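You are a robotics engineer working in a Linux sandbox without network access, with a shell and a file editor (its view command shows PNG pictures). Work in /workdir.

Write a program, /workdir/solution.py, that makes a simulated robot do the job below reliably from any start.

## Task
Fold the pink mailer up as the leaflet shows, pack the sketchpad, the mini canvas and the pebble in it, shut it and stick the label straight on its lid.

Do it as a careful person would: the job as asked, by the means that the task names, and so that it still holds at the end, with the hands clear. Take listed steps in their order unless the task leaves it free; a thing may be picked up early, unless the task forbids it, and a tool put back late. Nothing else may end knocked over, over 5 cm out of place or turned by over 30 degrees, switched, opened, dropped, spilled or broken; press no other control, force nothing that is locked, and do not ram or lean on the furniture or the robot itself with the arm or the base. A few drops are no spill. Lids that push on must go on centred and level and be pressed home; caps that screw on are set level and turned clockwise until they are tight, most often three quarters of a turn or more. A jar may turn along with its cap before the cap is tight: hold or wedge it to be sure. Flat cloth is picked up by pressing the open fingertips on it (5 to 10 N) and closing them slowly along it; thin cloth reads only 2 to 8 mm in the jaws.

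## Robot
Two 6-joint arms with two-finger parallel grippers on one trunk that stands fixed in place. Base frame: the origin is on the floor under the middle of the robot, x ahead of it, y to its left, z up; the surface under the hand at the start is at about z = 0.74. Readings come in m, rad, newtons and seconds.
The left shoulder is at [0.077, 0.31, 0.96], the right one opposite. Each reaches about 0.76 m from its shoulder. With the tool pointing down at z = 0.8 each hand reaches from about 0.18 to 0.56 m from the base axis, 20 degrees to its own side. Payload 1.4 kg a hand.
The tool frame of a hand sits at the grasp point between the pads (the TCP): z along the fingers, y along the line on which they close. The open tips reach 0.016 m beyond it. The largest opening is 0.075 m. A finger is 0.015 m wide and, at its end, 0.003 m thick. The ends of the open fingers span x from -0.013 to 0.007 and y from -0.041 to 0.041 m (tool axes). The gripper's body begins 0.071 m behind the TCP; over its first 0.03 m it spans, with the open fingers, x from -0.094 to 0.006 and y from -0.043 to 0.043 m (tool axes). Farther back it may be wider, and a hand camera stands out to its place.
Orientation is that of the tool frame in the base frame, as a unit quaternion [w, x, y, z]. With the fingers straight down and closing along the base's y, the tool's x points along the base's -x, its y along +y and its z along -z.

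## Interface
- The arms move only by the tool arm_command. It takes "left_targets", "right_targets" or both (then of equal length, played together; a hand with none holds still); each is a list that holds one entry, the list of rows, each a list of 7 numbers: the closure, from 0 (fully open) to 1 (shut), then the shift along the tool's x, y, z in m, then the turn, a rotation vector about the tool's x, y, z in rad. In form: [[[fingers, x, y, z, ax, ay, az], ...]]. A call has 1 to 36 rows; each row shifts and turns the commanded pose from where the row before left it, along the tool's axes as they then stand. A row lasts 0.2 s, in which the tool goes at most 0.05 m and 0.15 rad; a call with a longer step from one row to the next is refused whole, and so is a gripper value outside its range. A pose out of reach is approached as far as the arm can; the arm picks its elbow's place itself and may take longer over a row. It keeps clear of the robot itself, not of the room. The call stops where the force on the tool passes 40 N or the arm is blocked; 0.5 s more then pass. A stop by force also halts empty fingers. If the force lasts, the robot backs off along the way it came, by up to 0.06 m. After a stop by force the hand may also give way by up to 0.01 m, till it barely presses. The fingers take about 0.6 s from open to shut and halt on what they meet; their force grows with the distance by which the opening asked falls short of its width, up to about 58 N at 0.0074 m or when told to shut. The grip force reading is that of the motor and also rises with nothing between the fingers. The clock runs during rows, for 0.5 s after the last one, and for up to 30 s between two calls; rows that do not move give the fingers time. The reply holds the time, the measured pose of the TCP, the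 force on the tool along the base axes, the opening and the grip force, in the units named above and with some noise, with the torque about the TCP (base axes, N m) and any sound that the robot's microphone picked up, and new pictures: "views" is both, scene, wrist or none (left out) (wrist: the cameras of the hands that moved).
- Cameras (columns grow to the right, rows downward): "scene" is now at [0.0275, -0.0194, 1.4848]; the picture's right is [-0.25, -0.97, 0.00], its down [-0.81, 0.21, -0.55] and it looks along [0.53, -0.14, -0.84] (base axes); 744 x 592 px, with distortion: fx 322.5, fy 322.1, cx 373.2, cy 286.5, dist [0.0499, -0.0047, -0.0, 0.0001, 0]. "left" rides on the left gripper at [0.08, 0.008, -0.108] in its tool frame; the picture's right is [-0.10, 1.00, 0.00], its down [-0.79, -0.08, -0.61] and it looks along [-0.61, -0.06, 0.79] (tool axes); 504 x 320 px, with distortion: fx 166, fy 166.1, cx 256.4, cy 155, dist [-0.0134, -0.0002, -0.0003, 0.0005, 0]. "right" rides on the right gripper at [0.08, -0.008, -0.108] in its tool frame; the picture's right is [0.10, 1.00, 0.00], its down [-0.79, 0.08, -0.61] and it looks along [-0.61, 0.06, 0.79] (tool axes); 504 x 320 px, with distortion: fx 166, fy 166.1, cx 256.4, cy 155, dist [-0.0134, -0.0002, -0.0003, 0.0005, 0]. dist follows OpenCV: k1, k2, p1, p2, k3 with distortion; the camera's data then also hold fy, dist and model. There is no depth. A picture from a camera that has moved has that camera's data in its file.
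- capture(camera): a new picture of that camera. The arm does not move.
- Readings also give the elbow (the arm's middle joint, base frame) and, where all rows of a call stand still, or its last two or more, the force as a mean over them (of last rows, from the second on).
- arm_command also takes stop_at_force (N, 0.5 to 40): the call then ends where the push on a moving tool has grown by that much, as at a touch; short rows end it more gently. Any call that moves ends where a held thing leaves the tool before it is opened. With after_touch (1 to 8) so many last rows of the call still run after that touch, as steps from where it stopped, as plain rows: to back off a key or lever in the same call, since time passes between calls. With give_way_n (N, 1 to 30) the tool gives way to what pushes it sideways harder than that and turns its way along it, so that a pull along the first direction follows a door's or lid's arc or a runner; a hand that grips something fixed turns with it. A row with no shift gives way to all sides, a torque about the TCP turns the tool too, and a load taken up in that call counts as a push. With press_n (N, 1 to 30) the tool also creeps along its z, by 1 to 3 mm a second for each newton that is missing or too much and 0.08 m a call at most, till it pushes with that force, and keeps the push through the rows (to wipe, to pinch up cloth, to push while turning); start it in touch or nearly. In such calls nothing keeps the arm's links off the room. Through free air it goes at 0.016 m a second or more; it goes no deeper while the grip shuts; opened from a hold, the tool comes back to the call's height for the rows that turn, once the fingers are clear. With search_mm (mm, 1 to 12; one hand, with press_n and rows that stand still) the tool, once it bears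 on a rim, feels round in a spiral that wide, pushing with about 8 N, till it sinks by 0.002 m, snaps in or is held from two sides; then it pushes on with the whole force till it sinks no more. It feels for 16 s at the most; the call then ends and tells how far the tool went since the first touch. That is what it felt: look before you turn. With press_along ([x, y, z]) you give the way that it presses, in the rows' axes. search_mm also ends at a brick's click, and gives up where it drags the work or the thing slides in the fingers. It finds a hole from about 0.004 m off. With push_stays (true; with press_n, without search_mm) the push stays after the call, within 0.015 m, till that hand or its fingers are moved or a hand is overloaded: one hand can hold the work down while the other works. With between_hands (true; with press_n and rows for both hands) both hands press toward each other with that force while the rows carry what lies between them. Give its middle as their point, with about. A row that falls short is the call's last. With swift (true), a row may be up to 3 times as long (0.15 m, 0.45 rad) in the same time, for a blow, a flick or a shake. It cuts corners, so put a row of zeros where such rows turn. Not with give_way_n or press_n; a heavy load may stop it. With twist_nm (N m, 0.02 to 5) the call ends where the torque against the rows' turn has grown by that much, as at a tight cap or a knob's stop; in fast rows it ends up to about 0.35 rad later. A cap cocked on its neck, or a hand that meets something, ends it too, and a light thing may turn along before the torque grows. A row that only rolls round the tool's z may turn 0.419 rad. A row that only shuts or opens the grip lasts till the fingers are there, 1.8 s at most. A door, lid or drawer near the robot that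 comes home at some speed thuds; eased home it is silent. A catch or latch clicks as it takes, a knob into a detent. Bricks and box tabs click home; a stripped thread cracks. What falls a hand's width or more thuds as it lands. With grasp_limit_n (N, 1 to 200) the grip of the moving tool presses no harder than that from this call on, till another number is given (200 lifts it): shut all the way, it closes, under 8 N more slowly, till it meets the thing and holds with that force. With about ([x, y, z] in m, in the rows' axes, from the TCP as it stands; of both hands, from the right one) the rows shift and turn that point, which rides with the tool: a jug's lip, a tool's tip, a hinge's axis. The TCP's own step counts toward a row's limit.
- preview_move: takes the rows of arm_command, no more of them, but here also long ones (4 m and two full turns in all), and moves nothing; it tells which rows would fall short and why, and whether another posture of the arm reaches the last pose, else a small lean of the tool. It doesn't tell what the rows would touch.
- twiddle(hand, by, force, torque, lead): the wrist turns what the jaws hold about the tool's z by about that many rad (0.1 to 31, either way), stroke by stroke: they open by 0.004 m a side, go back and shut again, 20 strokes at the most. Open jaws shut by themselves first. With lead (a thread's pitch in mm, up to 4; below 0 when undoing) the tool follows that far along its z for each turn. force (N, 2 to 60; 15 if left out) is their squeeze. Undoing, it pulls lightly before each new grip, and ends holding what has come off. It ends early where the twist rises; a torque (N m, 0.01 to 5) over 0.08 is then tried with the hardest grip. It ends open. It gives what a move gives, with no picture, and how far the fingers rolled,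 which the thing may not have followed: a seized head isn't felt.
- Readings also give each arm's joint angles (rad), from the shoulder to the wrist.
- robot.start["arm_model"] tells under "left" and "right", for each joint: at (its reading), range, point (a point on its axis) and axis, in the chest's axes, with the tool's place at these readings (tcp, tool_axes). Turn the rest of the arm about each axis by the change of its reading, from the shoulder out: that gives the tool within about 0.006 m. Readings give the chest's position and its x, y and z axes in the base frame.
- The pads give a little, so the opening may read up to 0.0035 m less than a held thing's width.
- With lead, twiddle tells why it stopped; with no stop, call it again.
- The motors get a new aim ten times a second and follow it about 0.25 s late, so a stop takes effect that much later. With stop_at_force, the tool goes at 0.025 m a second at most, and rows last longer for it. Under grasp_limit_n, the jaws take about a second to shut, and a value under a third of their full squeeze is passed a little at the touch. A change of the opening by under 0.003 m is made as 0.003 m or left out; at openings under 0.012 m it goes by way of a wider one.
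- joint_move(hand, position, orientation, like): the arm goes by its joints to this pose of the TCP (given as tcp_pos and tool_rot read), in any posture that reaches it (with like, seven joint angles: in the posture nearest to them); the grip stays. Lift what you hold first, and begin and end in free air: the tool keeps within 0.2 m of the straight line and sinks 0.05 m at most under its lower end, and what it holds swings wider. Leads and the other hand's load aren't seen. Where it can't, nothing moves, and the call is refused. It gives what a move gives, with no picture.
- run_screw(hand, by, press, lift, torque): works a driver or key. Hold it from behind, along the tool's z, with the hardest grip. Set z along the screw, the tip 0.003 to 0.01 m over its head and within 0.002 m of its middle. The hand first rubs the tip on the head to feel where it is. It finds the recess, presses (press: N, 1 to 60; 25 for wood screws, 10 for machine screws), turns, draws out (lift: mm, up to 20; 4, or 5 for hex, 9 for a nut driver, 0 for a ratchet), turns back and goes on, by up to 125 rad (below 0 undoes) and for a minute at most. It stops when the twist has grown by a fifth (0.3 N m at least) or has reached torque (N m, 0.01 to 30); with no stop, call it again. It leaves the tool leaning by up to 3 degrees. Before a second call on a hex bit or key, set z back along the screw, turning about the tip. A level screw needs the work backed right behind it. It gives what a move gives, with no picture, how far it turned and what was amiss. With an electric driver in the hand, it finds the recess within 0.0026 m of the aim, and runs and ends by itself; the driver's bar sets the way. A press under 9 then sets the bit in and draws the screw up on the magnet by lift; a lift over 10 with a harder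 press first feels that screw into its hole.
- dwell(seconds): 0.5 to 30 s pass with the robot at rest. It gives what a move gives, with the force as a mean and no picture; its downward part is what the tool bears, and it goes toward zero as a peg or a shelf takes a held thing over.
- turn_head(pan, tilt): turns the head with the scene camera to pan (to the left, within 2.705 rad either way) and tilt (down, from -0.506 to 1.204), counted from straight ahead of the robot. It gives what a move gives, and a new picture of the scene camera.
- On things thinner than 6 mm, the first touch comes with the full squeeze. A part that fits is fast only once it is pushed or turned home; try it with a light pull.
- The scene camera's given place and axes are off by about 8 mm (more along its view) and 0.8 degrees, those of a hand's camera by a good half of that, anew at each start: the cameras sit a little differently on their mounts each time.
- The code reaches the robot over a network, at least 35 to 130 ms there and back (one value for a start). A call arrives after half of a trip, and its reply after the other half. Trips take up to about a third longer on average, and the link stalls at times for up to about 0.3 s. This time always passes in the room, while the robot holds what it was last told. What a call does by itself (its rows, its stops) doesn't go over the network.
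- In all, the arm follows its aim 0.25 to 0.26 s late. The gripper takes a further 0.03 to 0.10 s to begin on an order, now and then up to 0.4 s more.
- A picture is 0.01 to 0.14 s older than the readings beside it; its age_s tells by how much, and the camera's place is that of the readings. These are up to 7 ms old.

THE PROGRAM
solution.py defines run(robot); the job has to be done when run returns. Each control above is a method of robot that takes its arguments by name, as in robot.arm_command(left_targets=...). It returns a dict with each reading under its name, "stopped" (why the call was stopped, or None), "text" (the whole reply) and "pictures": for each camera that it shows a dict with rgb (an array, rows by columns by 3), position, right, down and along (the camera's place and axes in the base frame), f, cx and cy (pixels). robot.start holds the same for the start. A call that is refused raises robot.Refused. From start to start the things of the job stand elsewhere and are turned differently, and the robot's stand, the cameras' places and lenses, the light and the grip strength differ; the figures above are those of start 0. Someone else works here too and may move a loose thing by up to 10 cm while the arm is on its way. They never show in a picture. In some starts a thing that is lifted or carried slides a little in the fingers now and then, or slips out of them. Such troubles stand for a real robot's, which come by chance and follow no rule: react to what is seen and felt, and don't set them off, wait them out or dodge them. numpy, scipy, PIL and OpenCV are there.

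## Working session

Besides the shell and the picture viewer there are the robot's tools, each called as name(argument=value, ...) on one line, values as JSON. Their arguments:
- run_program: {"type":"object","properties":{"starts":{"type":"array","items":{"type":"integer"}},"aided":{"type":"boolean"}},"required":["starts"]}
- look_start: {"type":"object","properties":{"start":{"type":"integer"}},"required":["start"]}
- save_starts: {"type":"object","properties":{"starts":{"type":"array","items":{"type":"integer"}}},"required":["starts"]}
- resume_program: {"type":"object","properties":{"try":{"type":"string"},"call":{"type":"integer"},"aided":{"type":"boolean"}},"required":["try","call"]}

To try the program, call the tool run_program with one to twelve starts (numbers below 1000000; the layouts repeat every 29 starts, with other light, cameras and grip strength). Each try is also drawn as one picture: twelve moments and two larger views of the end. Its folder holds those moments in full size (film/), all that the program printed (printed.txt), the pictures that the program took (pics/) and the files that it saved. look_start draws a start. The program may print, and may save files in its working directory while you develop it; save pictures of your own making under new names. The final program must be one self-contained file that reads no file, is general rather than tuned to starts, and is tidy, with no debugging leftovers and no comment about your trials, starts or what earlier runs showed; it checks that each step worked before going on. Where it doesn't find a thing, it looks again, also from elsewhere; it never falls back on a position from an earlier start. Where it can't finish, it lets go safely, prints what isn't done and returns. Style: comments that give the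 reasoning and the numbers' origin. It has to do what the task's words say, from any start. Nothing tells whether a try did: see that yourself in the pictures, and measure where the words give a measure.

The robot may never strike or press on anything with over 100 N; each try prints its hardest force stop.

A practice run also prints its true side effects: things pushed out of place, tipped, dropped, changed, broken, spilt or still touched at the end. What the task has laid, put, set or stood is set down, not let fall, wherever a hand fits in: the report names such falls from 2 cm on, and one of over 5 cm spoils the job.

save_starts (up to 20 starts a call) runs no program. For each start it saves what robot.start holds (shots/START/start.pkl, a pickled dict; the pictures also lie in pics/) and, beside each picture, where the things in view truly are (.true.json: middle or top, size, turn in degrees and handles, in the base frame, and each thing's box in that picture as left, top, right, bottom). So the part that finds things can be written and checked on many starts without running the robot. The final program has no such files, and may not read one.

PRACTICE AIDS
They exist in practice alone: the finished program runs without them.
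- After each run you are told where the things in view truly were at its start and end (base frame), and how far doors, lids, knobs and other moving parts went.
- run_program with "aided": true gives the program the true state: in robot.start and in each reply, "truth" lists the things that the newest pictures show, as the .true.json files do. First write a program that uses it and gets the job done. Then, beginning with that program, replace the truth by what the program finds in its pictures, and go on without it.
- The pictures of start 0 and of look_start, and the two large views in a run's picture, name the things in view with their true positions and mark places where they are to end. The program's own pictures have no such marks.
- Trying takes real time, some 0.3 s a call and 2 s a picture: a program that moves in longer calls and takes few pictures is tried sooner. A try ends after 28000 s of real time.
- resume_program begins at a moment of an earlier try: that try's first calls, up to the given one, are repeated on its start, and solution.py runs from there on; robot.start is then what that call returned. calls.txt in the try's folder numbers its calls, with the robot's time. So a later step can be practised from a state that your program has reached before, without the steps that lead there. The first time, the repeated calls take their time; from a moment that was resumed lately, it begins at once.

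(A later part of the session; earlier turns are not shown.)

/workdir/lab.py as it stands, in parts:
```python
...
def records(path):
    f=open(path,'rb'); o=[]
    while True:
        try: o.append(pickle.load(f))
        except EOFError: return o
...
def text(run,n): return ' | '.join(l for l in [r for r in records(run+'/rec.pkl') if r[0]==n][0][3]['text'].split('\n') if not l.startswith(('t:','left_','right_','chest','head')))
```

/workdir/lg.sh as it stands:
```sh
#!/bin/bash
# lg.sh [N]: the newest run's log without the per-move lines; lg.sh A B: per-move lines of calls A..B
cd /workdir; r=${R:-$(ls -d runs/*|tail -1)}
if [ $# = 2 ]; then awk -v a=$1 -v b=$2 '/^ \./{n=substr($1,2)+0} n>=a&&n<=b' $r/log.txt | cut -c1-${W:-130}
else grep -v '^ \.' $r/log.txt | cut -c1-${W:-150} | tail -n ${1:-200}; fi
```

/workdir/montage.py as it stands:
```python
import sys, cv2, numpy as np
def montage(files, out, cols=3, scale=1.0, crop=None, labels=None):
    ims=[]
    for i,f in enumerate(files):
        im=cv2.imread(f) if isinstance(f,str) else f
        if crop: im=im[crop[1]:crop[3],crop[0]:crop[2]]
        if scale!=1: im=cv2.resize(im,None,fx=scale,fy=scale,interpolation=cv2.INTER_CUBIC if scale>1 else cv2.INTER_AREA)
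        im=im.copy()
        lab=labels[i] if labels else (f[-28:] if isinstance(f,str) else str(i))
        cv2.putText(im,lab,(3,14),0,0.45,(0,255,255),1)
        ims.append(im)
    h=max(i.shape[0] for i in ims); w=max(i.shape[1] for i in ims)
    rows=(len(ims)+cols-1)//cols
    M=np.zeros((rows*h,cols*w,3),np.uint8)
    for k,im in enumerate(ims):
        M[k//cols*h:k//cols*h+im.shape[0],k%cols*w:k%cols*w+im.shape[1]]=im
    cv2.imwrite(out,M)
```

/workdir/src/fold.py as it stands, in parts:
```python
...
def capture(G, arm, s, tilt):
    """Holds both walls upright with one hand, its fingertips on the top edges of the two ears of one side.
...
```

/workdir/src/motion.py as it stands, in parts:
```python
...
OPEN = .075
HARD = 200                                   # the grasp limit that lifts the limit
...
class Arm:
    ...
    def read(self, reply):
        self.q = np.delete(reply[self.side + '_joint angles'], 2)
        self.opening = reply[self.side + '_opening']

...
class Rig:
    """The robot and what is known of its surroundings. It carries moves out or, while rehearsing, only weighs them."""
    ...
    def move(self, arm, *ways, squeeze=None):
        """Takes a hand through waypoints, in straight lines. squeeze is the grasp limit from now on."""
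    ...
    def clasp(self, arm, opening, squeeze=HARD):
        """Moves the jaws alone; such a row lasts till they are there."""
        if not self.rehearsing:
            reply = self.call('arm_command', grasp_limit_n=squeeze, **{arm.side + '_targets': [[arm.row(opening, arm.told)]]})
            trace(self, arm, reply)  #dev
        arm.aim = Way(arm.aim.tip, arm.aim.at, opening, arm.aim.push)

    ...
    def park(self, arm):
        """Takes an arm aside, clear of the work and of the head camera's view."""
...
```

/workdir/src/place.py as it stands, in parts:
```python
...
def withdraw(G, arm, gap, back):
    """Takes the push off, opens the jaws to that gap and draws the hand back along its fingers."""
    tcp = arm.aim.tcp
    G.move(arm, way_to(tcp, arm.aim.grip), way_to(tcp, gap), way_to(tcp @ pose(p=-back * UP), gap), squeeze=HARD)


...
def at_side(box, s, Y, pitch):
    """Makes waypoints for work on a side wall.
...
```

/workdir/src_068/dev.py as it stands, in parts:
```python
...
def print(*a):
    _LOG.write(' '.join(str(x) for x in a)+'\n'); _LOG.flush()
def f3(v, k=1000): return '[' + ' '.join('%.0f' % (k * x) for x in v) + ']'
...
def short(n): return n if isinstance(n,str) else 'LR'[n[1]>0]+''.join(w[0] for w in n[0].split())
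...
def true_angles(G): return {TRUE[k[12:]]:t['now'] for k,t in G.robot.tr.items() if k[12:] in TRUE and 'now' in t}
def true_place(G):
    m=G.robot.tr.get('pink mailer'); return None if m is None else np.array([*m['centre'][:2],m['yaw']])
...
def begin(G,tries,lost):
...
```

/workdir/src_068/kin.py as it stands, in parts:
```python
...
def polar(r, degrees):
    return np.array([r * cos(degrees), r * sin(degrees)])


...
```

```bash
cd /workdir; python3 - <<'E'
from lab import *
for run,a,b in (('runs/069_start5',180,196),('runs/069_start7',240,255),('runs/069_start13',194,209),('runs/069_start16',199,205),('runs/069_start8',196,211)):
    print(run)
    for n,c,k,d in records(run+'/rec.pkl'):
        if a<=n<=b and d.get('truth'):
            t={x['name'][12:]:x for x in d['truth']}
            print(n,c,*['%s=%.1f'%(x,t[x]['now']) for x in ('left outer wall','left wall top','left inner wall','left front ear','left back ear','front wall','back wall') if x in t])
print(text('runs/069_start16',204))
print([x for x in records('runs/069_start5/rec.pkl')[195][3]['truth'] if 'inner' in x['name']])
E
```

```text
runs/069_start5
180 arm_command left outer wall=23.2 left wall top=54.1 left inner wall=11.8 front wall=92.3
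181 capture left outer wall=23.2 left wall top=54.1 left inner wall=11.8 front wall=92.3
182 arm_command left outer wall=50.3 left wall top=53.9 left inner wall=12.0 left front ear=90.2 left back ear=89.8
183 capture left outer wall=50.3 left wall top=53.9 left inner wall=12.0 left front ear=90.2 left back ear=89.8
184 arm_command left outer wall=90.0 left wall top=70.2 left inner wall=109.9 left front ear=89.6 left back ear=89.6
185 capture left outer wall=90.0 left wall top=70.2 left inner wall=109.9 left front ear=89.6 left back ear=89.6
186 arm_command left outer wall=48.6 left wall top=55.8 left inner wall=59.9 left front ear=88.1
187 capture left outer wall=48.6 left wall top=55.8 left inner wall=59.9 left front ear=88.1
188 arm_command left outer wall=48.6 left wall top=55.8 left inner wall=59.8 front wall=91.7
189 capture left outer wall=48.6 left wall top=55.8 left inner wall=59.8 front wall=91.7
190 arm_command left outer wall=49.0 left wall top=54.8 left inner wall=59.2 left front ear=88.1 left back ear=89.8
191 capture left outer wall=49.0 left wall top=54.8 left inner wall=59.2 left front ear=88.1 left back ear=89.8
192 arm_command left outer wall=90.0 left wall top=70.3 left inner wall=109.8 left front ear=89.6 left back ear=89.6 front wall=91.2
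193 capture left outer wall=90.0 left wall top=70.3 left inner wall=109.8 left front ear=89.6 left back ear=89.6 front wall=91.2
194 arm_command left outer wall=89.7 left wall top=69.9 left inner wall=107.1 left front ear=89.5
195 capture left outer wall=89.7 left wall top=69.9 left inner wall=107.1 left front ear=89.6
196 arm_command left wall top=69.8 front wall=91.3 back wall=87.3
runs/069_start7
240 capture left outer wall=14.9 left wall top=41.0 left inner wall=53.0 left front ear=81.6 front wall=90.6
241 arm_command left outer wall=35.8 left wall top=43.8 left inner wall=53.0 left front ear=87.2 left back ear=89.3
242 capture left outer wall=35.8 left wall top=43.8 left inner wall=53.0 left front ear=87.2 left back ear=89.3
243 arm_command left outer wall=90.1 left wall top=66.6 left inner wall=113.3 left front ear=89.7 left back ear=89.7 front wall=90.0
244 capture left outer wall=90.1 left wall top=66.6 left inner wall=113.3 left front ear=89.7 left back ear=89.7 front wall=90.0
245 arm_command left outer wall=49.1 left wall top=49.0 left inner wall=63.8 left front ear=87.2
246 capture left outer wall=49.1 left wall top=49.0 left inner wall=63.8 left front ear=87.2
247 arm_command left outer wall=49.1 left wall top=49.0 left inner wall=63.8 front wall=89.8
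248 capture left outer wall=49.1 left wall top=49.0 left inner wall=63.8 front wall=89.8
249 arm_command left outer wall=49.3 left wall top=48.2 left inner wall=63.5 left front ear=87.2 left back ear=89.5
250 capture left outer wall=49.3 left wall top=48.2 left inner wall=63.5 left front ear=87.2 left back ear=89.5
251 arm_command left outer wall=90.1 left wall top=67.9 left inner wall=112.1 left front ear=89.7 left back ear=89.7 front wall=90.0
252 capture left outer wall=90.1 left wall top=67.9 left inner wall=112.1 left front ear=89.7 left back ear=89.7 front wall=90.0
253 arm_command left outer wall=89.9 left wall top=71.4 left inner wall=107.6 left front ear=89.6
254 capture left outer wall=89.9 left wall top=71.4 left inner wall=107.6 left front ear=89.6
255 arm_command left wall top=71.8 front wall=90.1 back wall=91.2
runs/069_start13
194 capture left outer wall=19.1 left wall top=54.0 left inner wall=11.8 front wall=92.3
195 arm_command left outer wall=42.6 left wall top=54.8 left inner wall=13.0 left front ear=90.1 left back ear=89.9
196 capture left outer wall=42.5 left wall top=54.8 left inner wall=13.0 left front ear=90.1 left back ear=89.9
197 arm_command left outer wall=90.0 left wall top=68.2 left inner wall=111.8 left front ear=89.6 left back ear=89.6 front wall=91.3
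198 capture left outer wall=90.0 left wall top=68.2 left inner wall=111.8 left front ear=89.6 left back ear=89.6 front wall=91.3
199 arm_command left outer wall=49.3 left wall top=52.5 left inner wall=61.9 left front ear=88.1
200 capture left outer wall=49.3 left wall top=52.5 left inner wall=61.9 left front ear=88.1
201 arm_command left outer wall=49.2 left wall top=52.5 left inner wall=61.9 front wall=91.7
202 capture left outer wall=49.2 left wall top=52.5 left inner wall=61.9 front wall=91.7
203 arm_command left outer wall=49.4 left wall top=52.5 left inner wall=61.8 left front ear=88.1 left back ear=89.6
204 capture left outer wall=49.4 left wall top=52.5 left inner wall=61.8 left front ear=88.1 left back ear=89.6
205 arm_command left outer wall=90.3 left wall top=71.0 left inner wall=109.1 left front ear=89.8 left back ear=89.9 front wall=91.2
206 capture left outer wall=90.3 left wall top=71.0 left inner wall=109.2 left front ear=89.8 left back ear=89.9 front wall=91.2
207 arm_command left outer wall=89.7 left wall top=69.9 left inner wall=107.0 left front ear=89.5
208 capture left outer wall=89.7 left wall top=69.8 left inner wall=107.0 left front ear=89.5
209 arm_command left wall top=69.8 front wall=91.4 back wall=83.9
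runs/069_start16
199 capture left outer wall=26.1 left wall top=50.1 left inner wall=14.2 front wall=92.3
200 arm_command left outer wall=45.7 left wall top=48.0 left inner wall=14.7 left front ear=89.4 left back ear=89.4
201 capture left outer wall=45.7 left wall top=48.0 left inner wall=14.7 left front ear=89.4 left back ear=89.4
202 arm_command left outer wall=89.8 left wall top=76.2 left inner wall=104.1 left front ear=89.6 left back ear=89.5 front wall=89.6
203 capture left outer wall=89.8 left wall top=76.2 left inner wall=104.1 left front ear=89.6 left back ear=89.5 front wall=89.6
204 arm_command left outer wall=89.7 left wall top=78.1 left inner wall=101.1 left front ear=89.5 left back ear=89.5
205 arm_command left outer wall=89.7 left wall top=78.2 left inner wall=101.0 left front ear=89.5 front wall=90.0
runs/069_start8
196 capture left outer wall=18.9 left wall top=56.8 left inner wall=10.9 front wall=92.0
197 arm_command left outer wall=45.1 left wall top=56.4 left inner wall=11.8 left front ear=88.1 left back ear=88.8
198 capture left outer wall=45.1 left wall top=56.4 left inner wall=11.8 left front ear=88.1 left back ear=88.8
199 arm_command left outer wall=89.8 left wall top=75.9 left inner wall=94.3 left front ear=89.6 left back ear=89.6 front wall=91.2
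200 capture left outer wall=89.8 left wall top=75.7 left inner wall=94.5 left front ear=89.6 left back ear=89.6 front wall=91.2
201 arm_command left outer wall=49.7 left wall top=56.5 left inner wall=59.6 left front ear=87.9
202 capture left outer wall=49.7 left wall top=56.5 left inner wall=59.6 left front ear=87.9
203 arm_command left outer wall=49.5 left wall top=56.5 left inner wall=59.6 front wall=91.4
204 capture left outer wall=49.5 left wall top=56.5 left inner wall=59.6 front wall=91.4
205 arm_command left outer wall=88.3 left wall top=56.5 left inner wall=59.6 left front ear=89.5 left back ear=89.5
206 capture left outer wall=88.3 left wall top=56.5 left inner wall=59.6 left front ear=89.5 left back ear=89.5
207 arm_command left outer wall=90.4 left wall top=55.1 left inner wall=59.5 left front ear=90.0 left back ear=90.0
208 capture left outer wall=90.4 left wall top=55.1 left inner wall=59.5 left front ear=90.0 left back ear=90.0
209 arm_command left outer wall=49.9 left wall top=58.5 left inner wall=61.0 left front ear=88.1
210 capture left outer wall=49.9 left wall top=58.5 left inner wall=61.0 left front ear=88.1
211 arm_command front wall=91.6 back wall=91.4
left hand out of reach, approached as far as the arm can: row 5 (row 5: the arm would meet the other arm; short by 0.011 m and 0.0 rad) | left joints allow a turn about the tool's z of: [0.0, -2.094]
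[{'name': 'pink mailer left inner wall', 'centre': [0.468, -0.033, 0.776], 'handles': [[0.467, -0.034, 0.753]], 'moves': 'turns', 'axis': [0.73, -0.68, 0.0], 'pivot': [0.469, -0.031, 0.807], 'now': 107.1, 'shut_open': [90.0, 0.0]}]
```

```bash
cd /workdir; R=runs/069_start16 W=125 ./lg.sh 198 204; R=runs/069_start9 W=125 ./lg.sh 164 168;  R=runs/069_start9 W=125 ./lg.sh 200 208; R=runs/069_start8 W=125 ./lg.sh 196 210
cat > exp.py <<'E'

def tell(G, txt, arm):
    G.robot.capture(camera=arm.side); t=true_angles(G); s=-1 if arm is G.left else 1
    m=G.robot.tr['pink mailer']
    print(txt,*['%s=%.1f'%(short(n),t[n]) for n in (('outer',s),('top',s),('inner',s),'front','back') if n in G.robot.fresh],'dm'+f3((true_place(G)-G.box.place)*[1,1,.001]),'z%.0f'%(m['centre'][2]*1000),G.heard)

def run(robot):
    G, tries, lost = Rig(robot), collections.Counter(), survey
    G, tries, lost = begin(G, tries, lost)
    L,R=G.arms; G.heard=''
    W=at_side(G.box,-1,-.015,-28)
    def g(Z,gap,lean=0,force=0,**k):
        d=polar(gap/2,lean); c=np.array([.0034,Z])
        return W(c+d,c-d,force,share=.5,**k)
    G.move(L,g(.085,.03),g(.02,.03,speed=.08),g(.02,.0098,grip=0,wait=3),squeeze=HARD); tell(G,'squeezed',L)
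    withdraw(G,R,OPEN,.08); G.park(R); tell(G,'alone',L)
    for lean in (-4,-8,-12):
        G.move(L,g(.02,.0098,lean,6,grip=0,turn=.2)); tell(G,'lean %d'%lean,L)
    G.move(L,g(.02,.0098,0,0,grip=0,turn=.2)); tell(G,'back',L)
    G.move(L,g(.02,.013),g(.052,.013,speed=.05),g(.052,.0098,grip=0,wait=3)); tell(G,'shallow',L)
    for lean in (-6,-12,-18):
        G.move(L,g(.052,.0098,lean,8,grip=0,turn=.2)); tell(G,'lean %d'%lean,L)
    G.move(L,g(.052,.0098,-10,0,grip=0),g(.052,.03,-10)); tell(G,'open',L)
E
./mk.py from=069_start5:195 exp
```

```text
 .198 l [-173 -16 87] e [-0 -1 2] [0 0 -0] F [1 -2 1] g39.5/0 
look199 l  146/49 dm[4 3 1] d[-3 -1 1] front=93(92) back=88 Lo=26(26) Lt=48(50) Li=15(14) Rfe=85(93)
 .200 l [-139 -16 67] e [-1 -1 -5] [-0 0 -0] F [1 -0 0] g39.5/0 
rest Lo=46 Rfe=94 dm[-4 -3 -1] 
 .202 l [-95 -10 25] e [-3 5 9] [1 -1 0] F [-1 1 4] g8.4/52 
shut Li=104 Lo=90 Lt=76 Rfe=91 dm[-1 -2 -1] 
 .204 l [-88 -13 71] e [0 0 0] [0 0 0] F [-1 0 -1] g19.4/0 
locking the left side: out of reach
== looking round | call 204 t 495 real 665 [374 -185 -138]
 .164 l [-95 -25 90] e [-3 -1 1] [-0 0 0] F [0 -2 0] g31.7/0 
look165 l  173/76 dm[-31 -5 -2] d[1 2 0] front=36 back=89 lid=2 Lbe=86(87) Lo=26(27)
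 .166 l [-88 26 41] e [3 3 2] [0 -0 -0] F [0 -3 0] g2.0/50 
 .167 l [-89 28 41] e [0 0 0] [0 0 0] F [-0 0 0] g2.0/51 stops so far: 1 stopped in row 4 (left hand): the arm was blocked; t
locking the left side: stopped in row 4 (left hand): the arm was blocked; the commanded pose is now the measured one
== looking round | call 167 t 422 real 581 [401 -203 -130]
 .168 l [-88 -15 67] e [1 -6 -8] [-2 0 -0] F [0 2 -2] g22.1/0 stops so far: 1
 .200 r [92 -20 129] e [-1 -0 1] [0 0 -0] F [-1 0 -0] g32.0/0 stops so far: 1
 .201 r [95 -102 93] e [2 0 -3] [0 -0 0] F [1 0 0] g66.0/0 stops so far: 1
look202 r  172/40 dm[-34 -5 -3] d[0 3 0] front=34 back=91(92) Rfe=84(85) Rbe=87
 .203 r [103 -51 61] e [12 -18 -1] [-4 -3 -0] F [0 -4 9] g66.0/0 stops so far: 1
one Rfe=80 dm[34 5 3] 
 .205 r [121 -54 45] e [30 -54 -16] [-13 -6 -1] F [-2 -3 7] g61.4/3 stops so far: 1
> roll_side L -1 -31 36 ease 0.32 the other arm 
 .206 l [-91 -26 107] e [1 2 -4] [-0 0 -0] F [0 2 -1] g32.0/0 stops so far: 1
 .207 l [-173 -14 85] e [-0 1 0] [0 0 -0] F [0 -1 -0] g39.9/0 stops so far: 1
look208 l BAD 65/75 dm[-50 7 -12] d[9 -13 7] front=90(36) back=90 Lo=26(25) Lt=47(45) Li=15(18) Rfe=84(52)
locking the left side: the mailer is not as it was thought to be
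== looking round | call 208 t 532 real 704 [420 -178 -130]
 .197 l [-138 -16 67] e [-0 -1 -5] [-0 -0 -0] F [-1 1 -0] g39.7/0 stops so far: 1
rest Li=12 Lo=45 Lt=56 Rfe=93 dm[6 5 1] 
 .199 l [-90 -9 31] e [3 6 15] [2 -3 0] F [-2 -3 4] g14.4/53 stops so far: 1
shut Li=94 Lo=90 Lt=76 Rfe=93 dm[6 5 1] 
 .201 l [-101 -15 117] e [-3 -0 -2] [-0 0 -0] F [-0 0 -0] g39.5/0 stops so far: 1
look202 l  178/33 dm[-3 -4 -1] d[4 1 0] Lo=50(50) Lt=62(56) Li=52(60)
> roll_side L -1 -31 36 ease 0.08 out of reach 
 .203 l [-176 -14 87] e [-3 1 2] [0 0 -0] F [0 -2 0] g39.5/0 stops so far: 1
look204 l  193/43 dm[-6 -5 -1] d[-3 -0 -0] front=92(91) back=90 Lo=51(50) Lt=62(56) Li=52(60)
 .205 l [-137 -19 66] e [1 -4 -6] [-1 -0 -0] F [0 -0 0] g39.8/0 stops so far: 1
rest Li=60 Lo=88 Lt=56 Rfe=92 dm[6 5 1] 
 .207 l [-104 -5 28] e [-12 10 12] [2 2 1] F [-1 -1 2] g0.0/39 stops so far: 1
shut Lbe=90 Li=60 Lo=90 Lt=55 Rbe=90 Rfe=93 dm[1 -2 -0] 
 .209 l [-101 -15 114] e [-3 0 -4] [-0 0 0] F [1 1 -0] g39.8/0 stops so far: 1
look210 l  168/19 dm[-4 -5 -0] d[-3 -6 -1] Lo=50(50) Lt=64(58) Li=54(61) Rfe=87(95)
locking the left side: the left side has not clicked
== looking round | call 210 t 506 real 668 [396 -130 -141]
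resume 069_start5 call 195 looking round
built 2529
```

resume_program(try="069_start5", call=195, aided=true)

```text
start 5: the program ran to its end; ended at 478 s after 23 calls; force stops 0; side effects: none; picture: runs/070_start5/film.png
truly, at the start (base frame, m): pink mailer middle [0.395, -0.132, 0.741], turned -70.0 degrees; sketchpad middle [0.414, 0.235, 0.754], turned -14.0 degrees; pink mailer inside top [0.399, -0.13, 0.743], turned -70.0 degrees; mini canvas middle [0.503, 0.257, 0.754], turned -98.0 degrees; pebble middle [0.486, 0.179, 0.755], turned 78.0 degrees; label middle [0.622, 0.191, 0.821], turned -102.0 degrees; pink mailer left front ear middle [0.272, -0.053, 0.741], turned to -0.0 degrees (shut 90.0, open 0.0); pink mailer left outer wall middle [0.352, -0.014, 0.741], turned to -0.0 degrees (shut 90.0, open 0.0); pink mailer left wall top middle [0.341, 0.018, 0.741], turned to 0.0 degrees (shut 90.0, open 0.0); pink mailer left inner wall middle [0.329, 0.051, 0.741], turned to 0.0 degrees (shut 90.0, open 0.0); pink mailer front wall middle [0.311, -0.163, 0.741], turned to 0.0 degrees (shut 90.0, open 0.0); pink mailer left back ear middle [0.439, 0.008, 0.741], turned to 0.0 degrees (shut 90.0, open 0.0); small grey board middle [0.553, 0.205, 0.743], turned -102.0 degrees; pink mailer back wall middle [0.481, -0.101, 0.741], turned to -0.0 degrees (shut 90.0, open 0.0); pink mailer right front ear middle [0.352, -0.271, 0.741], turned to -0.0 degrees (shut 90.0, open 0.0); pink mailer left lid wing middle [0.528, 0.029, 0.741], turned to 0.0 degrees (shut 90.0, open 0.0)
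truly, at the end (base frame, m): pink mailer middle [0.403, -0.102, 0.741], turned -134.0 degrees; sketchpad middle [0.414, 0.235, 0.754], turned -14.0 degrees; pink mailer inside top [0.406, -0.105, 0.743], turned -134.0 degrees; mini canvas middle [0.503, 0.257, 0.754], turned -98.0 degrees; pebble middle [0.486, 0.179, 0.755], turned 78.0 degrees; label middle [0.622, 0.191, 0.821], turned -102.0 degrees; pink mailer left wall top middle [0.466, -0.038, 0.805], turned to 74.2 degrees (shut 90.0, open 0.0); pink mailer left front ear middle [0.441, -0.013, 0.773], turned to 89.5 degrees (shut 90.0, open 0.0); pink mailer left inner wall middle [0.463, -0.04, 0.775], turned to 104.9 degrees (shut 90.0, open 0.0); pink mailer left outer wall middle [0.468, -0.035, 0.773], turned to 89.7 degrees (shut 90.0, open 0.0); pink mailer front wall middle [0.359, -0.059, 0.773], turned to 86.1 degrees (shut 90.0, open 0.0); pink mailer left lid wing middle [0.525, -0.074, 0.862], turned to -0.1 degrees (shut 90.0, open 0.0); pink mailer back wall middle [0.447, -0.145, 0.773], turned to 86.0 degrees (shut 90.0, open 0.0); pink mailer lid middle [0.451, -0.149, 0.862], turned to -0.1 degrees (shut 90.0, open 0.0); pink mailer right front ear middle [0.314, -0.143, 0.773], turned to 87.5 degrees (shut 90.0, open 0.0); pink mailer tuck flap middle [0.456, -0.154, 0.947], turned to -0.0 degrees (shut 90.0, open 0.0)
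truly, parts that move: pink mailer left front ear turns from 90 (shut) to 0 (open) degrees: -0 at the start, -0 to 167.5 on the way, 89.5 at the end; pink mailer left outer wall turns from 90 (shut) to 0 (open) degrees: -0 at the start, -0.1 to 90.4 on the way, 89.7 at the end; pink mailer left wall top turns from 90 (shut) to 0 (open) degrees: 0 at the start, -0.4 to 105.2 on the way, 74.2 at the end; pink mailer left inner wall turns from 90 (shut) to 0 (open) degrees: 0 at the start, 0 to 110.9 on the way, 104.9 at the end; pink mailer front wall turns from 90 (shut) to 0 (open) degrees: 0 at the start, 0 to 92.3 on the way, 86.1 at the end; pink mailer left back ear turns from 90 (shut) to 0 (open) degrees: 0 at the start, 0 to 168.3 on the way, 89.5 at the end; pink mailer back wall turns from 90 (shut) to 0 (open) degrees: -0 at the start, -0.2 to 92.3 on the way, 86 at the end; pink mailer right front ear turns from 90 (shut) to 0 (open) degrees: -0 at the start, -0 to 165 on the way, 87.5 at the end
```

```bash
cd /workdir; cut -c1-140 runs/070_start5/log.txt
```

```text
 .196 l [-87 -15 20] e [3 -0 0] [-0 -0 -0] F [-0 0 -0] g8.6/54 
squeezed Lo=90.0 Lt=70.4 Li=109.7 front=91.2 dm[-2 -1 0] z742 
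 .198 r [99 -4 141] e [1 -2 -0] [-0 1 -0] F [-1 -1 -0] g74.9/0 
ROUTE right 198 -5 mm 3
 .199 r [414 138 229] e [2 -2 -1] [-0 -0 0] F [-0 1 0] g74.9/0 
alone Lo=89.9 Lt=70.5 Li=109.6 front=82.9 back=82.9 dm[-2 -1 0] z741 
 .201 l [-87 -17 19] e [3 -2 -1] [-0 -2 -0] F [-2 1 8] g8.6/54 
lean -4 Lo=90.4 Lt=72.0 Li=108.2 front=82.9 back=82.9 dm[-2 -1 0] z742 
 .203 l [-82 -16 20] e [8 -1 -0] [-0 -4 0] F [-3 -0 6] g9.0/54 
lean -8 Lo=90.4 Lt=73.4 Li=106.9 front=82.9 back=82.9 dm[-6 -5 0] z742 
 .205 l [-81 -15 21] e [8 0 1] [0 -7 1] F [-4 0 10] g9.4/54 
lean -12 Lo=90.4 Lt=74.7 Li=105.6 front=83.0 back=83.0 dm[-6 -6 -1] z743 
 .207 l [-89 -15 21] e [1 -0 1] [-0 -0 0] F [-0 1 1] g8.6/54 
back Lo=90.0 Lt=70.3 Li=109.8 front=82.9 back=82.9 dm[-3 -1 0] z742 
 .209 l [-90 -16 51] e [0 -1 -1] [0 -0 -0] F [1 1 0] g8.6/54 
shallow Lo=90.0 Lt=69.2 Li=110.9 front=82.8 back=82.8 dm[-2 0 0] z742 
 .211 l [-88 -17 49] e [2 -2 -3] [-1 -3 0] F [-2 -1 8] g9.0/54 
lean -6 Lo=90.4 Lt=72.3 Li=107.8 front=82.8 back=82.8 dm[-2 0 0] z741 
 .213 l [-87 -18 49] e [2 -3 -3] [-0 -4 1] F [-3 0 6] g10.1/54 
lean -12 Lo=90.4 Lt=77.9 Li=102.4 front=83.0 back=83.0 dm[-3 0 0] z742 
 .215 l [-79 -17 47] e [10 -2 -5] [-0 -6 0] F [-2 -2 9] g11.3/54 heard: click, click
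lean -18 Lo=90.4 Lt=80.4 Li=100.0 front=83.3 back=83.3 dm[-9 -7 -1] z741 heard: click, click
 .217 l [-86 -14 52] e [4 1 0] [0 -1 0] F [-1 1 -1] g30.0/0 
open Lo=89.7 Lt=74.2 Li=104.9 front=86.1 back=86.0 dm[-9 -8 -1] z741 heard: click, click
```

```bash
cd /workdir; python3 - <<'E'
s=open('exp.py').read()
i=s.index("    G.move(L,g(.085,.03)")
s=s[:i]+'''    G.move(L,g(.085,.03),g(.044,.03,speed=.08),g(.044,.0098,grip=0,wait=3),squeeze=HARD); tell(G,'squeezed',L)
    withdraw(G,R,OPEN,.08); G.park(R); G.clasp(L,0,28); tell(G,'alone',L)
    for lean in (-10,-16,-22):
        G.move(L,g(.044,.0098,lean,8,grip=0,turn=.3)); tell(G,'lean %d'%lean,L)
    G.move(L,g(.044,.03,-22),squeeze=HARD); tell(G,'open',L)
    G.move(L,g(.044,.03,0)); G.clasp(L,0,28); tell(G,'again',L)
    for lean in (-12,-20):
        G.move(L,g(.044,.0098,lean,8,grip=0,turn=.3)); tell(G,'lean %d'%lean,L)
    G.move(L,g(.044,.03,-20),squeeze=HARD); tell(G,'open',L)
    G.move(L,g(.044,.03,0),g(.1,.03,0)); tell(G,'off',L)
'''
open('exp.py','w').write(s)
E
./mk.py from=069_start5:195 exp
```

```text
resume 069_start5 call 195 looking round
built 2530
```

resume_program(try="069_start5", call=195, aided=true)

```text
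start 5: the program ran to its end; ended at 481 s after 25 calls; force stops 0; side effects: none; picture: runs/071_start5/film.png
truly, at the start (base frame, m): pink mailer middle [0.395, -0.132, 0.741], turned -70.0 degrees; sketchpad middle [0.414, 0.235, 0.754], turned -14.0 degrees; pink mailer inside top [0.399, -0.13, 0.743], turned -70.0 degrees; mini canvas middle [0.503, 0.257, 0.754], turned -98.0 degrees; pebble middle [0.486, 0.179, 0.755], turned 78.0 degrees; label middle [0.622, 0.191, 0.821], turned -102.0 degrees; pink mailer left front ear middle [0.272, -0.053, 0.741], turned to -0.0 degrees (shut 90.0, open 0.0); pink mailer left outer wall middle [0.352, -0.014, 0.741], turned to -0.0 degrees (shut 90.0, open 0.0); pink mailer left wall top middle [0.341, 0.018, 0.741], turned to 0.0 degrees (shut 90.0, open 0.0); pink mailer left inner wall middle [0.329, 0.051, 0.741], turned to 0.0 degrees (shut 90.0, open 0.0); pink mailer front wall middle [0.311, -0.163, 0.741], turned to 0.0 degrees (shut 90.0, open 0.0); pink mailer left back ear middle [0.439, 0.008, 0.741], turned to 0.0 degrees (shut 90.0, open 0.0); small grey board middle [0.553, 0.205, 0.743], turned -102.0 degrees; pink mailer back wall middle [0.481, -0.101, 0.741], turned to -0.0 degrees (shut 90.0, open 0.0); pink mailer right front ear middle [0.352, -0.271, 0.741], turned to -0.0 degrees (shut 90.0, open 0.0); pink mailer left lid wing middle [0.528, 0.029, 0.741], turned to 0.0 degrees (shut 90.0, open 0.0)
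truly, at the end (base frame, m): pink mailer middle [0.405, -0.101, 0.741], turned -133.0 degrees; sketchpad middle [0.414, 0.235, 0.754], turned -14.0 degrees; pink mailer inside top [0.408, -0.104, 0.743], turned -133.0 degrees; mini canvas middle [0.503, 0.257, 0.754], turned -98.0 degrees; pebble middle [0.486, 0.179, 0.755], turned 78.0 degrees; label middle [0.622, 0.191, 0.821], turned -102.0 degrees; pink mailer left wall top middle [0.467, -0.036, 0.805], turned to 79.9 degrees (shut 90.0, open 0.0); pink mailer left front ear middle [0.441, -0.012, 0.773], turned to 89.5 degrees (shut 90.0, open 0.0); pink mailer left inner wall middle [0.464, -0.038, 0.775], turned to 99.4 degrees (shut 90.0, open 0.0); pink mailer left outer wall middle [0.469, -0.033, 0.773], turned to 89.6 degrees (shut 90.0, open 0.0); pink mailer left lid wing middle [0.526, -0.071, 0.862], turned to -0.1 degrees (shut 90.0, open 0.0); pink mailer front wall middle [0.36, -0.059, 0.773], turned to 86.1 degrees (shut 90.0, open 0.0); pink mailer lid middle [0.454, -0.148, 0.862], turned to -0.3 degrees (shut 90.0, open 0.0); pink mailer back wall middle [0.449, -0.143, 0.773], turned to 86.0 degrees (shut 90.0, open 0.0); pink mailer tuck flap middle [0.459, -0.152, 0.947], turned to -0.0 degrees (shut 90.0, open 0.0); pink mailer right front ear middle [0.317, -0.144, 0.773], turned to 87.4 degrees (shut 90.0, open 0.0)
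truly, parts that move: pink mailer left front ear turns from 90 (shut) to 0 (open) degrees: -0 at the start, -0 to 90.1 on the way, 89.5 at the end; pink mailer left outer wall turns from 90 (shut) to 0 (open) degrees: -0 at the start, -0 to 90.4 on the way, 89.6 at the end; pink mailer left wall top turns from 90 (shut) to 0 (open) degrees: 0 at the start, 0 to 80.1 on the way, 79.9 at the end; pink mailer left inner wall turns from 90 (shut) to 0 (open) degrees: 0 at the start, 0 to 111.3 on the way, 99.4 at the end; pink mailer front wall turns from 90 (shut) to 0 (open) degrees: 0 at the start, 0 to 91.3 on the way, 86.1 at the end; pink mailer left back ear turns from 90 (shut) to 0 (open) degrees: 0 at the start, 0 to 0 on the way, 0 at the end; pink mailer back wall turns from 90 (shut) to 0 (open) degrees: -0 at the start, -0 to 86 on the way, 86 at the end; pink mailer right front ear turns from 90 (shut) to 0 (open) degrees: -0 at the start, -0 to 91.7 on the way, 87.4 at the end
```

```bash
cd /workdir; cut -c1-140 runs/071_start5/log.txt
```

```text
 .196 l [-87 -16 45] e [2 -1 1] [-0 -0 -1] F [-1 1 2] g8.6/54 
squeezed Lo=90.0 Lt=69.0 Li=111.1 front=91.3 dm[-2 -1 0] z741 
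 .198 r [99 -4 141] e [1 -1 -0] [-0 1 -0] F [0 1 1] g74.9/0 
ROUTE right 198 -5 mm 3
 .199 r [413 138 228] e [1 -2 -2] [-0 -0 0] F [0 2 0] g74.9/0 
 .200 l [-88 -15 45] e [2 0 1] [0 -0 -0] F [-0 -0 2] g8.6/29 
alone Lo=90.0 Lt=68.7 Li=111.3 front=82.7 back=82.7 dm[0 -2 0] z742 
 .202 l [-87 -16 44] e [2 -1 -0] [0 -3 1] F [-2 1 8] g10.5/32 
lean -10 Lo=90.4 Lt=74.5 Li=105.7 front=82.8 back=82.9 dm[-1 -2 1] z742 
 .204 l [-88 -15 43] e [2 -0 -1] [0 -3 1] F [-2 -1 11] g12.9/30 
lean -16 Lo=90.4 Lt=76.5 Li=103.8 front=83.0 back=83.0 dm[-1 -2 0] z741 
 .206 l [-89 -16 42] e [0 -1 -2] [1 -3 1] F [-3 -0 10] g15.2/32 
lean -22 Lo=90.4 Lt=77.5 Li=102.8 front=83.1 back=83.1 dm[-1 -2 0] z741 
 .208 l [-89 -14 46] e [0 1 2] [0 -0 -0] F [-0 -2 0] g30.0/0 
open Lo=90.2 Lt=74.3 Li=104.8 front=83.1 back=83.1 dm[0 -3 0] z741 
 .210 l [-89 -18 39] e [0 -3 -5] [-1 -0 -0] F [1 -2 0] g30.0/0 
 .211 l [-91 -14 42] e [-1 1 -2] [-0 -0 0] F [0 1 -0] g9.0/25 
again Lo=89.9 Lt=74.4 Li=105.8 front=83.1 back=83.1 dm[1 -2 0] z742 
 .213 l [-85 -16 40] e [5 -1 -4] [-0 -4 1] F [-2 1 6] g10.9/30 heard: click, click
lean -12 Lo=90.4 Lt=79.5 Li=100.8 front=83.3 back=83.4 dm[-4 -4 -1] z742 heard: click, click
 .215 l [-81 -16 40] e [8 -1 -4] [0 -5 0] F [-1 -1 10] g14.4/32 
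lean -20 Lo=90.4 Lt=80.1 Li=100.3 front=83.5 back=83.5 dm[-8 -7 -1] z741 heard: click, click
 .217 l [-87 -15 41] e [3 -0 -3] [-0 -0 -0] F [0 -2 0] g30.4/0 
open Lo=89.6 Lt=79.9 Li=99.4 front=86.1 back=86.0 dm[-7 -7 0] z741 heard: click, click
 .219 l [-90 -16 98] e [-0 -1 -2] [-0 -0 0] F [0 0 -0] g30.4/0 
off Lo=89.6 Lt=79.9 Li=99.4 front=86.1 back=86.0 dm[-7 -7 0] z741 heard: click, click
```

```bash
cd /workdir; python3 - <<'E'
s=open('exp.py').read()
i=s.index("    G.move(L,g(.085,.03)")
s=s[:i]+'''    G.move(L,g(.085,.03),g(.028,.03,speed=.08),g(.028,.0098,grip=0,wait=3),squeeze=HARD); tell(G,'squeezed',L)
    G.move(L,g(.026,.0098,0,18,grip=0,wait=1),squeeze=12); tell(G,'12 N',L)
    G.move(L,g(.024,.0098,0,18,grip=0,wait=2),squeeze=8); tell(G,'8 N',L)
    G.move(L,g(.024,.0098,0,4,grip=0),squeeze=8); tell(G,'eased',L)
    G.move(L,g(.02,.022,wait=1),squeeze=HARD); tell(G,'open',L)
    G.move(L,g(.085,.022)); tell(G,'up',L)
    def ridge(Z,force=0,**k): return W([.008,Z],[.005,Z],force,share=.5,**k)
    G.move(L,ridge(.082,wait=1)); G.move(L,ridge(.069,speed=.03)); G.move(L,ridge(.068,10,wait=1)); tell(G,'10 N',L)
    G.move(L,ridge(.067,20,wait=1)); tell(G,'20 N',L)
    G.move(L,ridge(.069),ridge(.09)); tell(G,'off',L)
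'''
open('exp.py','w').write(s)
E
./mk.py from=069_start5:195 exp
```

```text
resume 069_start5 call 195 looking round
built 2530
```

resume_program(try="069_start5", call=195, aided=true)

```text
start 5: the program ran to its end; ended at 470 s after 20 calls; force stops 0; side effects: mailer right front ear is still touched; mailer right back ear is still touched; picture: runs/072_start5/film.png
truly, at the start (base frame, m): pink mailer middle [0.395, -0.132, 0.741], turned -70.0 degrees; sketchpad middle [0.414, 0.235, 0.754], turned -14.0 degrees; pink mailer inside top [0.399, -0.13, 0.743], turned -70.0 degrees; mini canvas middle [0.503, 0.257, 0.754], turned -98.0 degrees; pebble middle [0.486, 0.179, 0.755], turned 78.0 degrees; label middle [0.622, 0.191, 0.821], turned -102.0 degrees; pink mailer left front ear middle [0.272, -0.053, 0.741], turned to -0.0 degrees (shut 90.0, open 0.0); pink mailer left outer wall middle [0.352, -0.014, 0.741], turned to -0.0 degrees (shut 90.0, open 0.0); pink mailer left wall top middle [0.341, 0.018, 0.741], turned to 0.0 degrees (shut 90.0, open 0.0); pink mailer left inner wall middle [0.329, 0.051, 0.741], turned to 0.0 degrees (shut 90.0, open 0.0); pink mailer front wall middle [0.311, -0.163, 0.741], turned to 0.0 degrees (shut 90.0, open 0.0); pink mailer left back ear middle [0.439, 0.008, 0.741], turned to 0.0 degrees (shut 90.0, open 0.0); small grey board middle [0.553, 0.205, 0.743], turned -102.0 degrees; pink mailer back wall middle [0.481, -0.101, 0.741], turned to -0.0 degrees (shut 90.0, open 0.0); pink mailer right front ear middle [0.352, -0.271, 0.741], turned to -0.0 degrees (shut 90.0, open 0.0); pink mailer left lid wing middle [0.528, 0.029, 0.741], turned to 0.0 degrees (shut 90.0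, open 0.0)
truly, at the end (base frame, m): pink mailer middle [0.41, -0.095, 0.741], turned -133.0 degrees; sketchpad middle [0.414, 0.235, 0.754], turned -14.0 degrees; pink mailer inside top [0.413, -0.098, 0.743], turned -133.0 degrees; mini canvas middle [0.503, 0.257, 0.754], turned -98.0 degrees; pebble middle [0.486, 0.179, 0.755], turned 78.0 degrees; label middle [0.622, 0.191, 0.821], turned -102.0 degrees; pink mailer left wall top middle [0.471, -0.029, 0.805], turned to 87.4 degrees (shut 90.0, open 0.0); pink mailer right front ear middle [0.326, -0.139, 0.771], turned to 91.4 degrees (shut 90.0, open 0.0); pink mailer right back ear middle [0.373, -0.185, 0.773], turned to 86.5 degrees (shut 90.0, open 0.0); pink mailer left front ear middle [0.447, -0.007, 0.771], turned to 89.5 degrees (shut 90.0, open 0.0); pink mailer left inner wall middle [0.468, -0.032, 0.774], turned to 91.9 degrees (shut 90.0, open 0.0); pink mailer left outer wall middle [0.473, -0.027, 0.773], turned to 89.6 degrees (shut 90.0, open 0.0); pink mailer right outer wall middle [0.325, -0.187, 0.742], turned to 0.8 degrees (shut 90.0, open 0.0); pink mailer right lid wing middle [0.386, -0.217, 0.862], turned to -1.3 degrees (shut 90.0, open 0.0); pink mailer left lid wing middle [0.529, -0.062, 0.863], turned to -0.1 degrees (shut 90.0, open 0.0); pink mailer right wall top middle [0.301, -0.212, 0.742], turned to -0.1 degrees (shut 90.0, open 0.0)
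truly, parts that move: pink mailer left front ear turns from 90 (shut) to 0 (open) degrees: -0 at the start, -0 to 89.6 on the way, 89.5 at the end; pink mailer left outer wall turns from 90 (shut) to 0 (open) degrees: -0 at the start, -0 to 90 on the way, 89.6 at the end; pink mailer left wall top turns from 90 (shut) to 0 (open) degrees: 0 at the start, 0 to 88.5 on the way, 87.4 at the end; pink mailer left inner wall turns from 90 (shut) to 0 (open) degrees: 0 at the start, 0 to 110.3 on the way, 91.9 at the end; pink mailer front wall turns from 90 (shut) to 0 (open) degrees: 0 at the start, 0 to 91.3 on the way, 91.2 at the end; pink mailer left back ear turns from 90 (shut) to 0 (open) degrees: 0 at the start, 0 to 0 on the way, 0 at the end; pink mailer back wall turns from 90 (shut) to 0 (open) degrees: -0 at the start, -0 to -0 on the way, -0 at the end; pink mailer right front ear turns from 90 (shut) to 0 (open) degrees: -0 at the start, -0 to 91.7 on the way, 91.4 at the end
```

```bash
cd /workdir; cut -c1-140 runs/072_start5/log.txt
```

```text
 .196 l [-87 -16 28] e [3 -1 0] [-0 -0 -1] F [-1 0 2] g8.6/54 
squeezed Lo=90.0 Lt=69.8 Li=110.3 front=91.3 dm[-2 -1 0] z741 
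 .198 l [-91 -23 7] e [-1 -8 -19] [-2 1 0] F [0 3 12] g9.4/10 heard: click, click
12 N Lo=90.0 Lt=83.1 Li=97.3 front=91.2 dm[-2 -1 0] z741 heard: click, click
 .200 l [-89 -23 6] e [0 -8 -18] [-2 0 0] F [0 3 10] g9.4/9 
8 N Lo=90.0 Lt=83.1 Li=97.3 front=91.2 dm[-2 -1 0] z741 heard: click, click
 .202 l [-89 -19 11] e [1 -4 -13] [-1 -0 0] F [-0 1 -2] g9.4/9 
eased Lo=89.7 Lt=83.1 Li=97.3 front=91.2 dm[-2 -1 0] z742 heard: click, click
 .204 l [-88 -19 10] e [1 -4 -10] [-1 -0 -0] F [-0 0 0] g22.2/0 
open Lo=89.6 Lt=82.9 Li=96.4 front=91.2 dm[-2 -1 0] z742 heard: click, click
 .206 l [-91 -14 86] e [-1 1 1] [-0 0 0] F [-0 -1 -0] g22.2/0 
up Lo=89.6 Lt=82.9 Li=96.4 dm[-2 -1 0] z742 heard: click, click
 .208 l [-88 -14 83] e [-2 1 1] [-0 0 -0] F [0 2 1] g2.3/0 
 .209 l [-86 -15 71] e [0 0 2] [-0 0 0] F [-0 -2 1] g2.3/0 
 .210 l [-88 -17 67] e [-1 -2 -1] [-1 0 0] F [-0 -1 12] g2.3/0 
10 N Lo=89.6 Lt=83.4 Li=95.9 dm[-2 -1 0] z741 heard: click, click
 .212 l [-88 -19 65] e [-1 -4 -2] [-1 0 -0] F [0 0 21] g2.3/0 
20 N Lo=90.0 Lt=88.5 Li=92.0 dm[-2 -1 0] z741 heard: click, click
 .214 l [-85 -17 85] e [2 -2 -5] [-1 -0 -0] F [-0 2 -1] g2.3/0 
off Lo=89.6 Lt=87.4 Li=91.9 dm[-2 -1 0] z741 heard: click, click
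```

```bash
cd /workdir
cat src/kin.py | sed -n 60,166p; R=runs/069_start9 W=150 ./lg.sh 400 | grep -E "^look|^==|^find|stop" | cut -c1-70 | head -60
```

```text
    return cv2.Rodrigues(np.asarray(vector, float))[0]


def spin(degrees):
    return rot(math.radians(degrees) * UP)


def rotvec(R):
    return Rotation.from_matrix(R).as_rotvec()


def pose(R=None, p=(0, 0, 0)):
    T = np.eye(4)
    if R is not None:
        T[:3, :3] = R
    T[:3, 3] = p
    return T


def inv(T):
    return pose(T[:3, :3].T, -T[:3, :3].T @ T[:3, 3])


def nudge(change):
    """The pose for a shift and a rotation vector."""
    return pose(rot(change[3:6]), change[:3])


def apply(T, points):
    return np.asarray(points, float) @ T[:3, :3].T + T[:3, 3]


def axes(z, x):
    """The rotation with that z axis whose x axis lies as near to x as it can."""
    z = unit(z)
    x = unit(np.asarray(x, float) - z * np.dot(x, z))
    return np.array([x, cross(z, x), z]).T


def heading_of(T):
    return math.degrees(math.atan2(T[1, 0], T[0, 0]))


def between(A, B, share):
    turn = rotvec(A[:3, :3].T @ B[:3, :3])
    return pose(A[:3, :3] @ rot(share * turn), A[:3, 3] + share * (B[:3, 3] - A[:3, 3]))


def steps(A, B, shift, turn):
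    """Into how many steps of at most that shift and that turn (rad) the way from A to B has to be cut."""
    angle = math.acos(max(-1., min(1., ((A[:3, :3] * B[:3, :3]).sum() - 1) / 2)))
    return max(1, math.ceil(length(B[:3, 3] - A[:3, 3]) / shift - 1e-6), math.ceil(angle / turn - 1e-4))


# -------------------------------------------------------------------------------------------------------------- arms

# The links and ranges of the arm_model in robot.start, without the third joint, which is fixed. A slew joint and three
# parallel pitch joints keep the arm in one upright plane, so that its angles for a pose can be had in closed form.
FOOT = np.array([.06, .3, .96])
SHOULDER, UPPER_ARM, FOREARM, CRANK, WRIST = .02, .264, .245, .06, .074
WRIST_TO_TCP = np.array([.044, 0, .166])
RANGES = np.array([[-2.583, 3.019], [-1.536, 2.06], [.035, 3.054], [-1.536, 1.536], [.035, 3.107], [-2.06, 2.06]])
STRAIGHT_ELBOW = math.atan2(CRANK, FOREARM)

Linkage = collections.namedtuple('Linkage', 'tool points axes')


def linkage(s, q):
    """The tool's pose, and a point and the axis of each joint, of the left (s = -1) or the right arm."""
    out = np.array([math.cos(s * q[0]), math.sin(s * q[0]), 0])
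    across = np.array([-out[1], out[0], 0])

    def ahead(pitch):
        return math.sin(pitch) * out + math.cos(pitch) * UP

    foot = FOOT * [1, -s, 1]
    shoulder = foot + SHOULDER * out
    elbow = shoulder + UPPER_ARM * ahead(q[1])
    wrist = elbow + FOREARM * ahead(q[1] + q[2]) - CRANK * ahead(q[1] + q[2] + math.pi / 2)
    along, normal = ahead(q[1] + q[2] + q[3]), ahead(q[1] + q[2] + q[3] + math.pi / 2)
    centre = wrist + WRIST * along
    z = s * math.cos(q[4]) * across + math.sin(q[4]) * along
    x = math.cos(q[5]) * normal + math.sin(s * q[5]) * cross(z, normal)
    R = np.array([x, cross(z, x), z]).T
    return Linkage(pose(R, centre + R @ WRIST_TO_TCP), np.array([foot, shoulder, elbow, wrist, centre, centre]),
                   np.array([s * UP, across, across, across, s * normal, s * z]))


def joints(s, T):
    """The angles for a pose of the tool, elbow up and wrist unflipped; beyond its reach the arm is straight."""
    x, z = T[:3, 0], T[:3, 2]
    centre = T[:3, 3] - T[:3, :3] @ WRIST_TO_TCP - FOOT * [1, -s, 1]
    slew = math.atan2(centre[1], centre[0])
    out = np.array([math.cos(slew), math.sin(slew), 0])
    pitch = math.atan2(z @ out, z[2]) % (2 * math.pi)
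    r, h = centre @ out - SHOULDER - WRIST * math.sin(pitch), centre[2] - WRIST * math.cos(pitch)
    fore = math.hypot(FOREARM, CRANK)
    bend = math.acos(max(-1., min(1., (r * r + h * h - UPPER_ARM ** 2 - fore ** 2) / (2 * UPPER_ARM * fore))))
    lift = math.atan2(r, h) - math.atan2(fore * math.sin(bend), UPPER_ARM + fore * math.cos(bend))
    normal = math.cos(pitch) * out - math.sin(pitch) * UP
    return np.array([s * slew, lift, bend + STRAIGHT_ELBOW, pitch - lift - bend - STRAIGHT_ELBOW,
                     math.acos(s * (z[1] * out[0] - z[0] * out[1])), s * math.atan2(x @ cross(z, normal), x @ normal)])


def jacobian(links, point):
    """How a point of the hand shifts (rows 0 to 2) and the hand turns (rows 3 to 5) with each joint."""
    return np.vstack([cross(links.axes.T, (point - links.points).T), links.axes.T])
== looking round | call 0 t 0 real 0 [450 -150 -90]
look5 s  462/5 dm[-7 -3 -1] d[-4 -3 0] 
look7 l  387/12 dm[-10 -1 -0] d[-2 2 1] 
look10 r  291/16 dm[-15 -2 -1] d[-5 -1 -0] 
find 12 sketchpad 1.00 [384 162 762] -14 err[-11 -3]-1
find 12 mini canvas 1.03 [473 185 762] -8 err[-11 -3]-1
find 12 pebble 0.93 [456 106 758] -0 err[-12 -4]11
find 12 label 1.22 [593 118 821] 78 err[-11 -6]-1
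== creasing the blank | call 12 t 34 real 33 [453 -222 -130]
look14 r  222/28 dm[-23 -5 -1] d[-8 -4 -1] Ri=0(0)
look20 r  232/25 dm[-24 -7 -1] d[-1 -2 -1] Ri=18(19)
== creasing the blank | call 20 t 51 real 54 [444 -227 -131]
look22 r  301/23 dm[-30 2 -1] d[-6 9 0] Lfe=2(-0)
look33 r  304/31 dm[-30 2 -1] d[-3 -4 1] Lfe=87(88)
== creasing the blank | call 33 t 85 real 118 [435 -222 -130]
look35 r  214/24 dm[-31 -6 -2] d[-0 -8 -1] Rbe=1(-0)
look46 r  220/25 dm[-31 -7 -2] d[22 4 -4] Rbe=1(0)
== creasing the blank | call 46 t 120 real 158 [456 -226 -135]
look48 r  402/13 dm[-33 1 -2] d[-2 7 1] front=-0(0) Lfe=86(87)
look53 r  331/28 dm[-36 -2 -2] d[2 -2 0] front=-0(-0) Lfe=85(88)
look55 r  233/29 dm[-36 1 -2] d[-1 3 -0] Li=0(0)
look61 r  219/29 dm[-36 1 -1] d[2 -3 1] Li=17(20)
== creasing the blank | call 61 t 148 real 189 [416 -223 -90]
look63 r  219/15 dm[-32 -3 -1] d[4 -4 -0] Rbe=0(0)
look74 r  196/20 dm[-31 -3 -1] d[-4 -4 -0] Rbe=88(89)
== creasing the blank | call 74 t 180 real 224 [416 -231 -90]
look76 r  292/29 dm[-38 -3 -1] d[-7 -0 0] Rfe=1(0)
look87 r  273/33 dm[-39 -3 -1] d[-7 5 0] Rfe=85(86)
== creasing the blank | call 87 t 214 real 265 [402 -227 -90]
look89 r  234/18 dm[-33 1 -1] d[6 4 0] Lbe=1(0)
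look100 r  239/23 dm[-32 0 -2] d[-3 -1 0] Lbe=86(87)
== raising the left flap | call 100 t 248 real 303 [405 -224 -90]
look104 l  255/33 dm[-32 -5 -2] d[-0 -5 -0] Lo=1(0) Li=19(19)
look106 l  213/37 dm[-29 -5 -2] d[3 -0 0] Lo=43 Li=21(21)
== creasing the left flap | call 107 t 272 real 338 [408 -229 -90]
look110 r  210/20 dm[-32 -8 -3] d[-3 -3 -0] back=0(-0) Rbe=87(89)
look115 r  200/21 dm[-28 -4 -2] d[1 -3 -0] back=0(0) Rbe=87(89)
look118 l  225/28 dm[-28 -7 -2] d[-0 -3 -0] Lo=39(38) Li=20(21)
look125 l  283/36 dm[-26 -8 -1] d[3 -6 -0] Lo=23(23) Lt=48(45) Li=16(1
== raising the front wall | call 125 t 309 real 398 [425 -165 -90]
look128 r  299/23 dm[-34 -8 -2] d[-8 -0 -0] front=0(0) Rfe=85(85)
look134 r  252/38 dm[-34 -9 -2] d[4 -5 -0] front=24(23) Rfe=85(86)
look140 r  330/16 dm[-35 -11 -2] d[13 -2 2] front=36(36) Rfe=85(86)
== locking the left side | call 140 t 337 real 431 [434 -172 -89]
look142 r  221/25 dm[-25 -9 -2] d[10 1 0] back=-1(-0) Rbe=88(89)
look147 r  218/21 dm[-35 -8 -2] d[-0 2 0] back=-1(-0) Rbe=88(89)
look152 r  213/21 dm[-36 -7 -2] d[-1 1 0] back=-1(-0) Rbe=88(89)
look158 r  134/43 dm[-36 -9 -2] d[-2 -3 -1] back=23(24) Rbe=88(89)
look165 l  173/76 dm[-31 -5 -2] d[1 2 0] front=36 back=89 lid=2 Lbe=86
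locking the left side: stopped in row 4 (left hand): the arm was block
== looking round | call 167 t 422 real 581 [401 -203 -130]
look174 s  436/5 dm[-29 -7 -2] d[-1 2 -2] base=0 front=35 back=43 Lfe=
look176 r  291/35 dm[-31 -7 -2] d[-2 -0 -0] 
look177 r  288/34 dm[-31 -7 -2] d[0 0 -0] base=0 front=34(36) back=44(
== locking the left side | call 177 t 446 real 604 [402 -203 -128]
look179 r  194/50 dm[-34 -11 -2] d[-3 -4 0] back=45(45) Rbe=87(89)
look184 r  204/47 dm[-33 -11 -2] d[-1 -0 0] back=45(45) Rbe=87(89)
look189 r  168/46 dm[-34 -11 -2] d[-1 0 0] back=45(45) Rbe=87(89)
look197 l  159/60 dm[-32 -9 -2] d[2 2 -0] front=35 back=92 lid=-0 Lbe=
look202 r  172/40 dm[-34 -5 -3] d[0 3 0] front=34 back=91(92) Rfe=84(8
```

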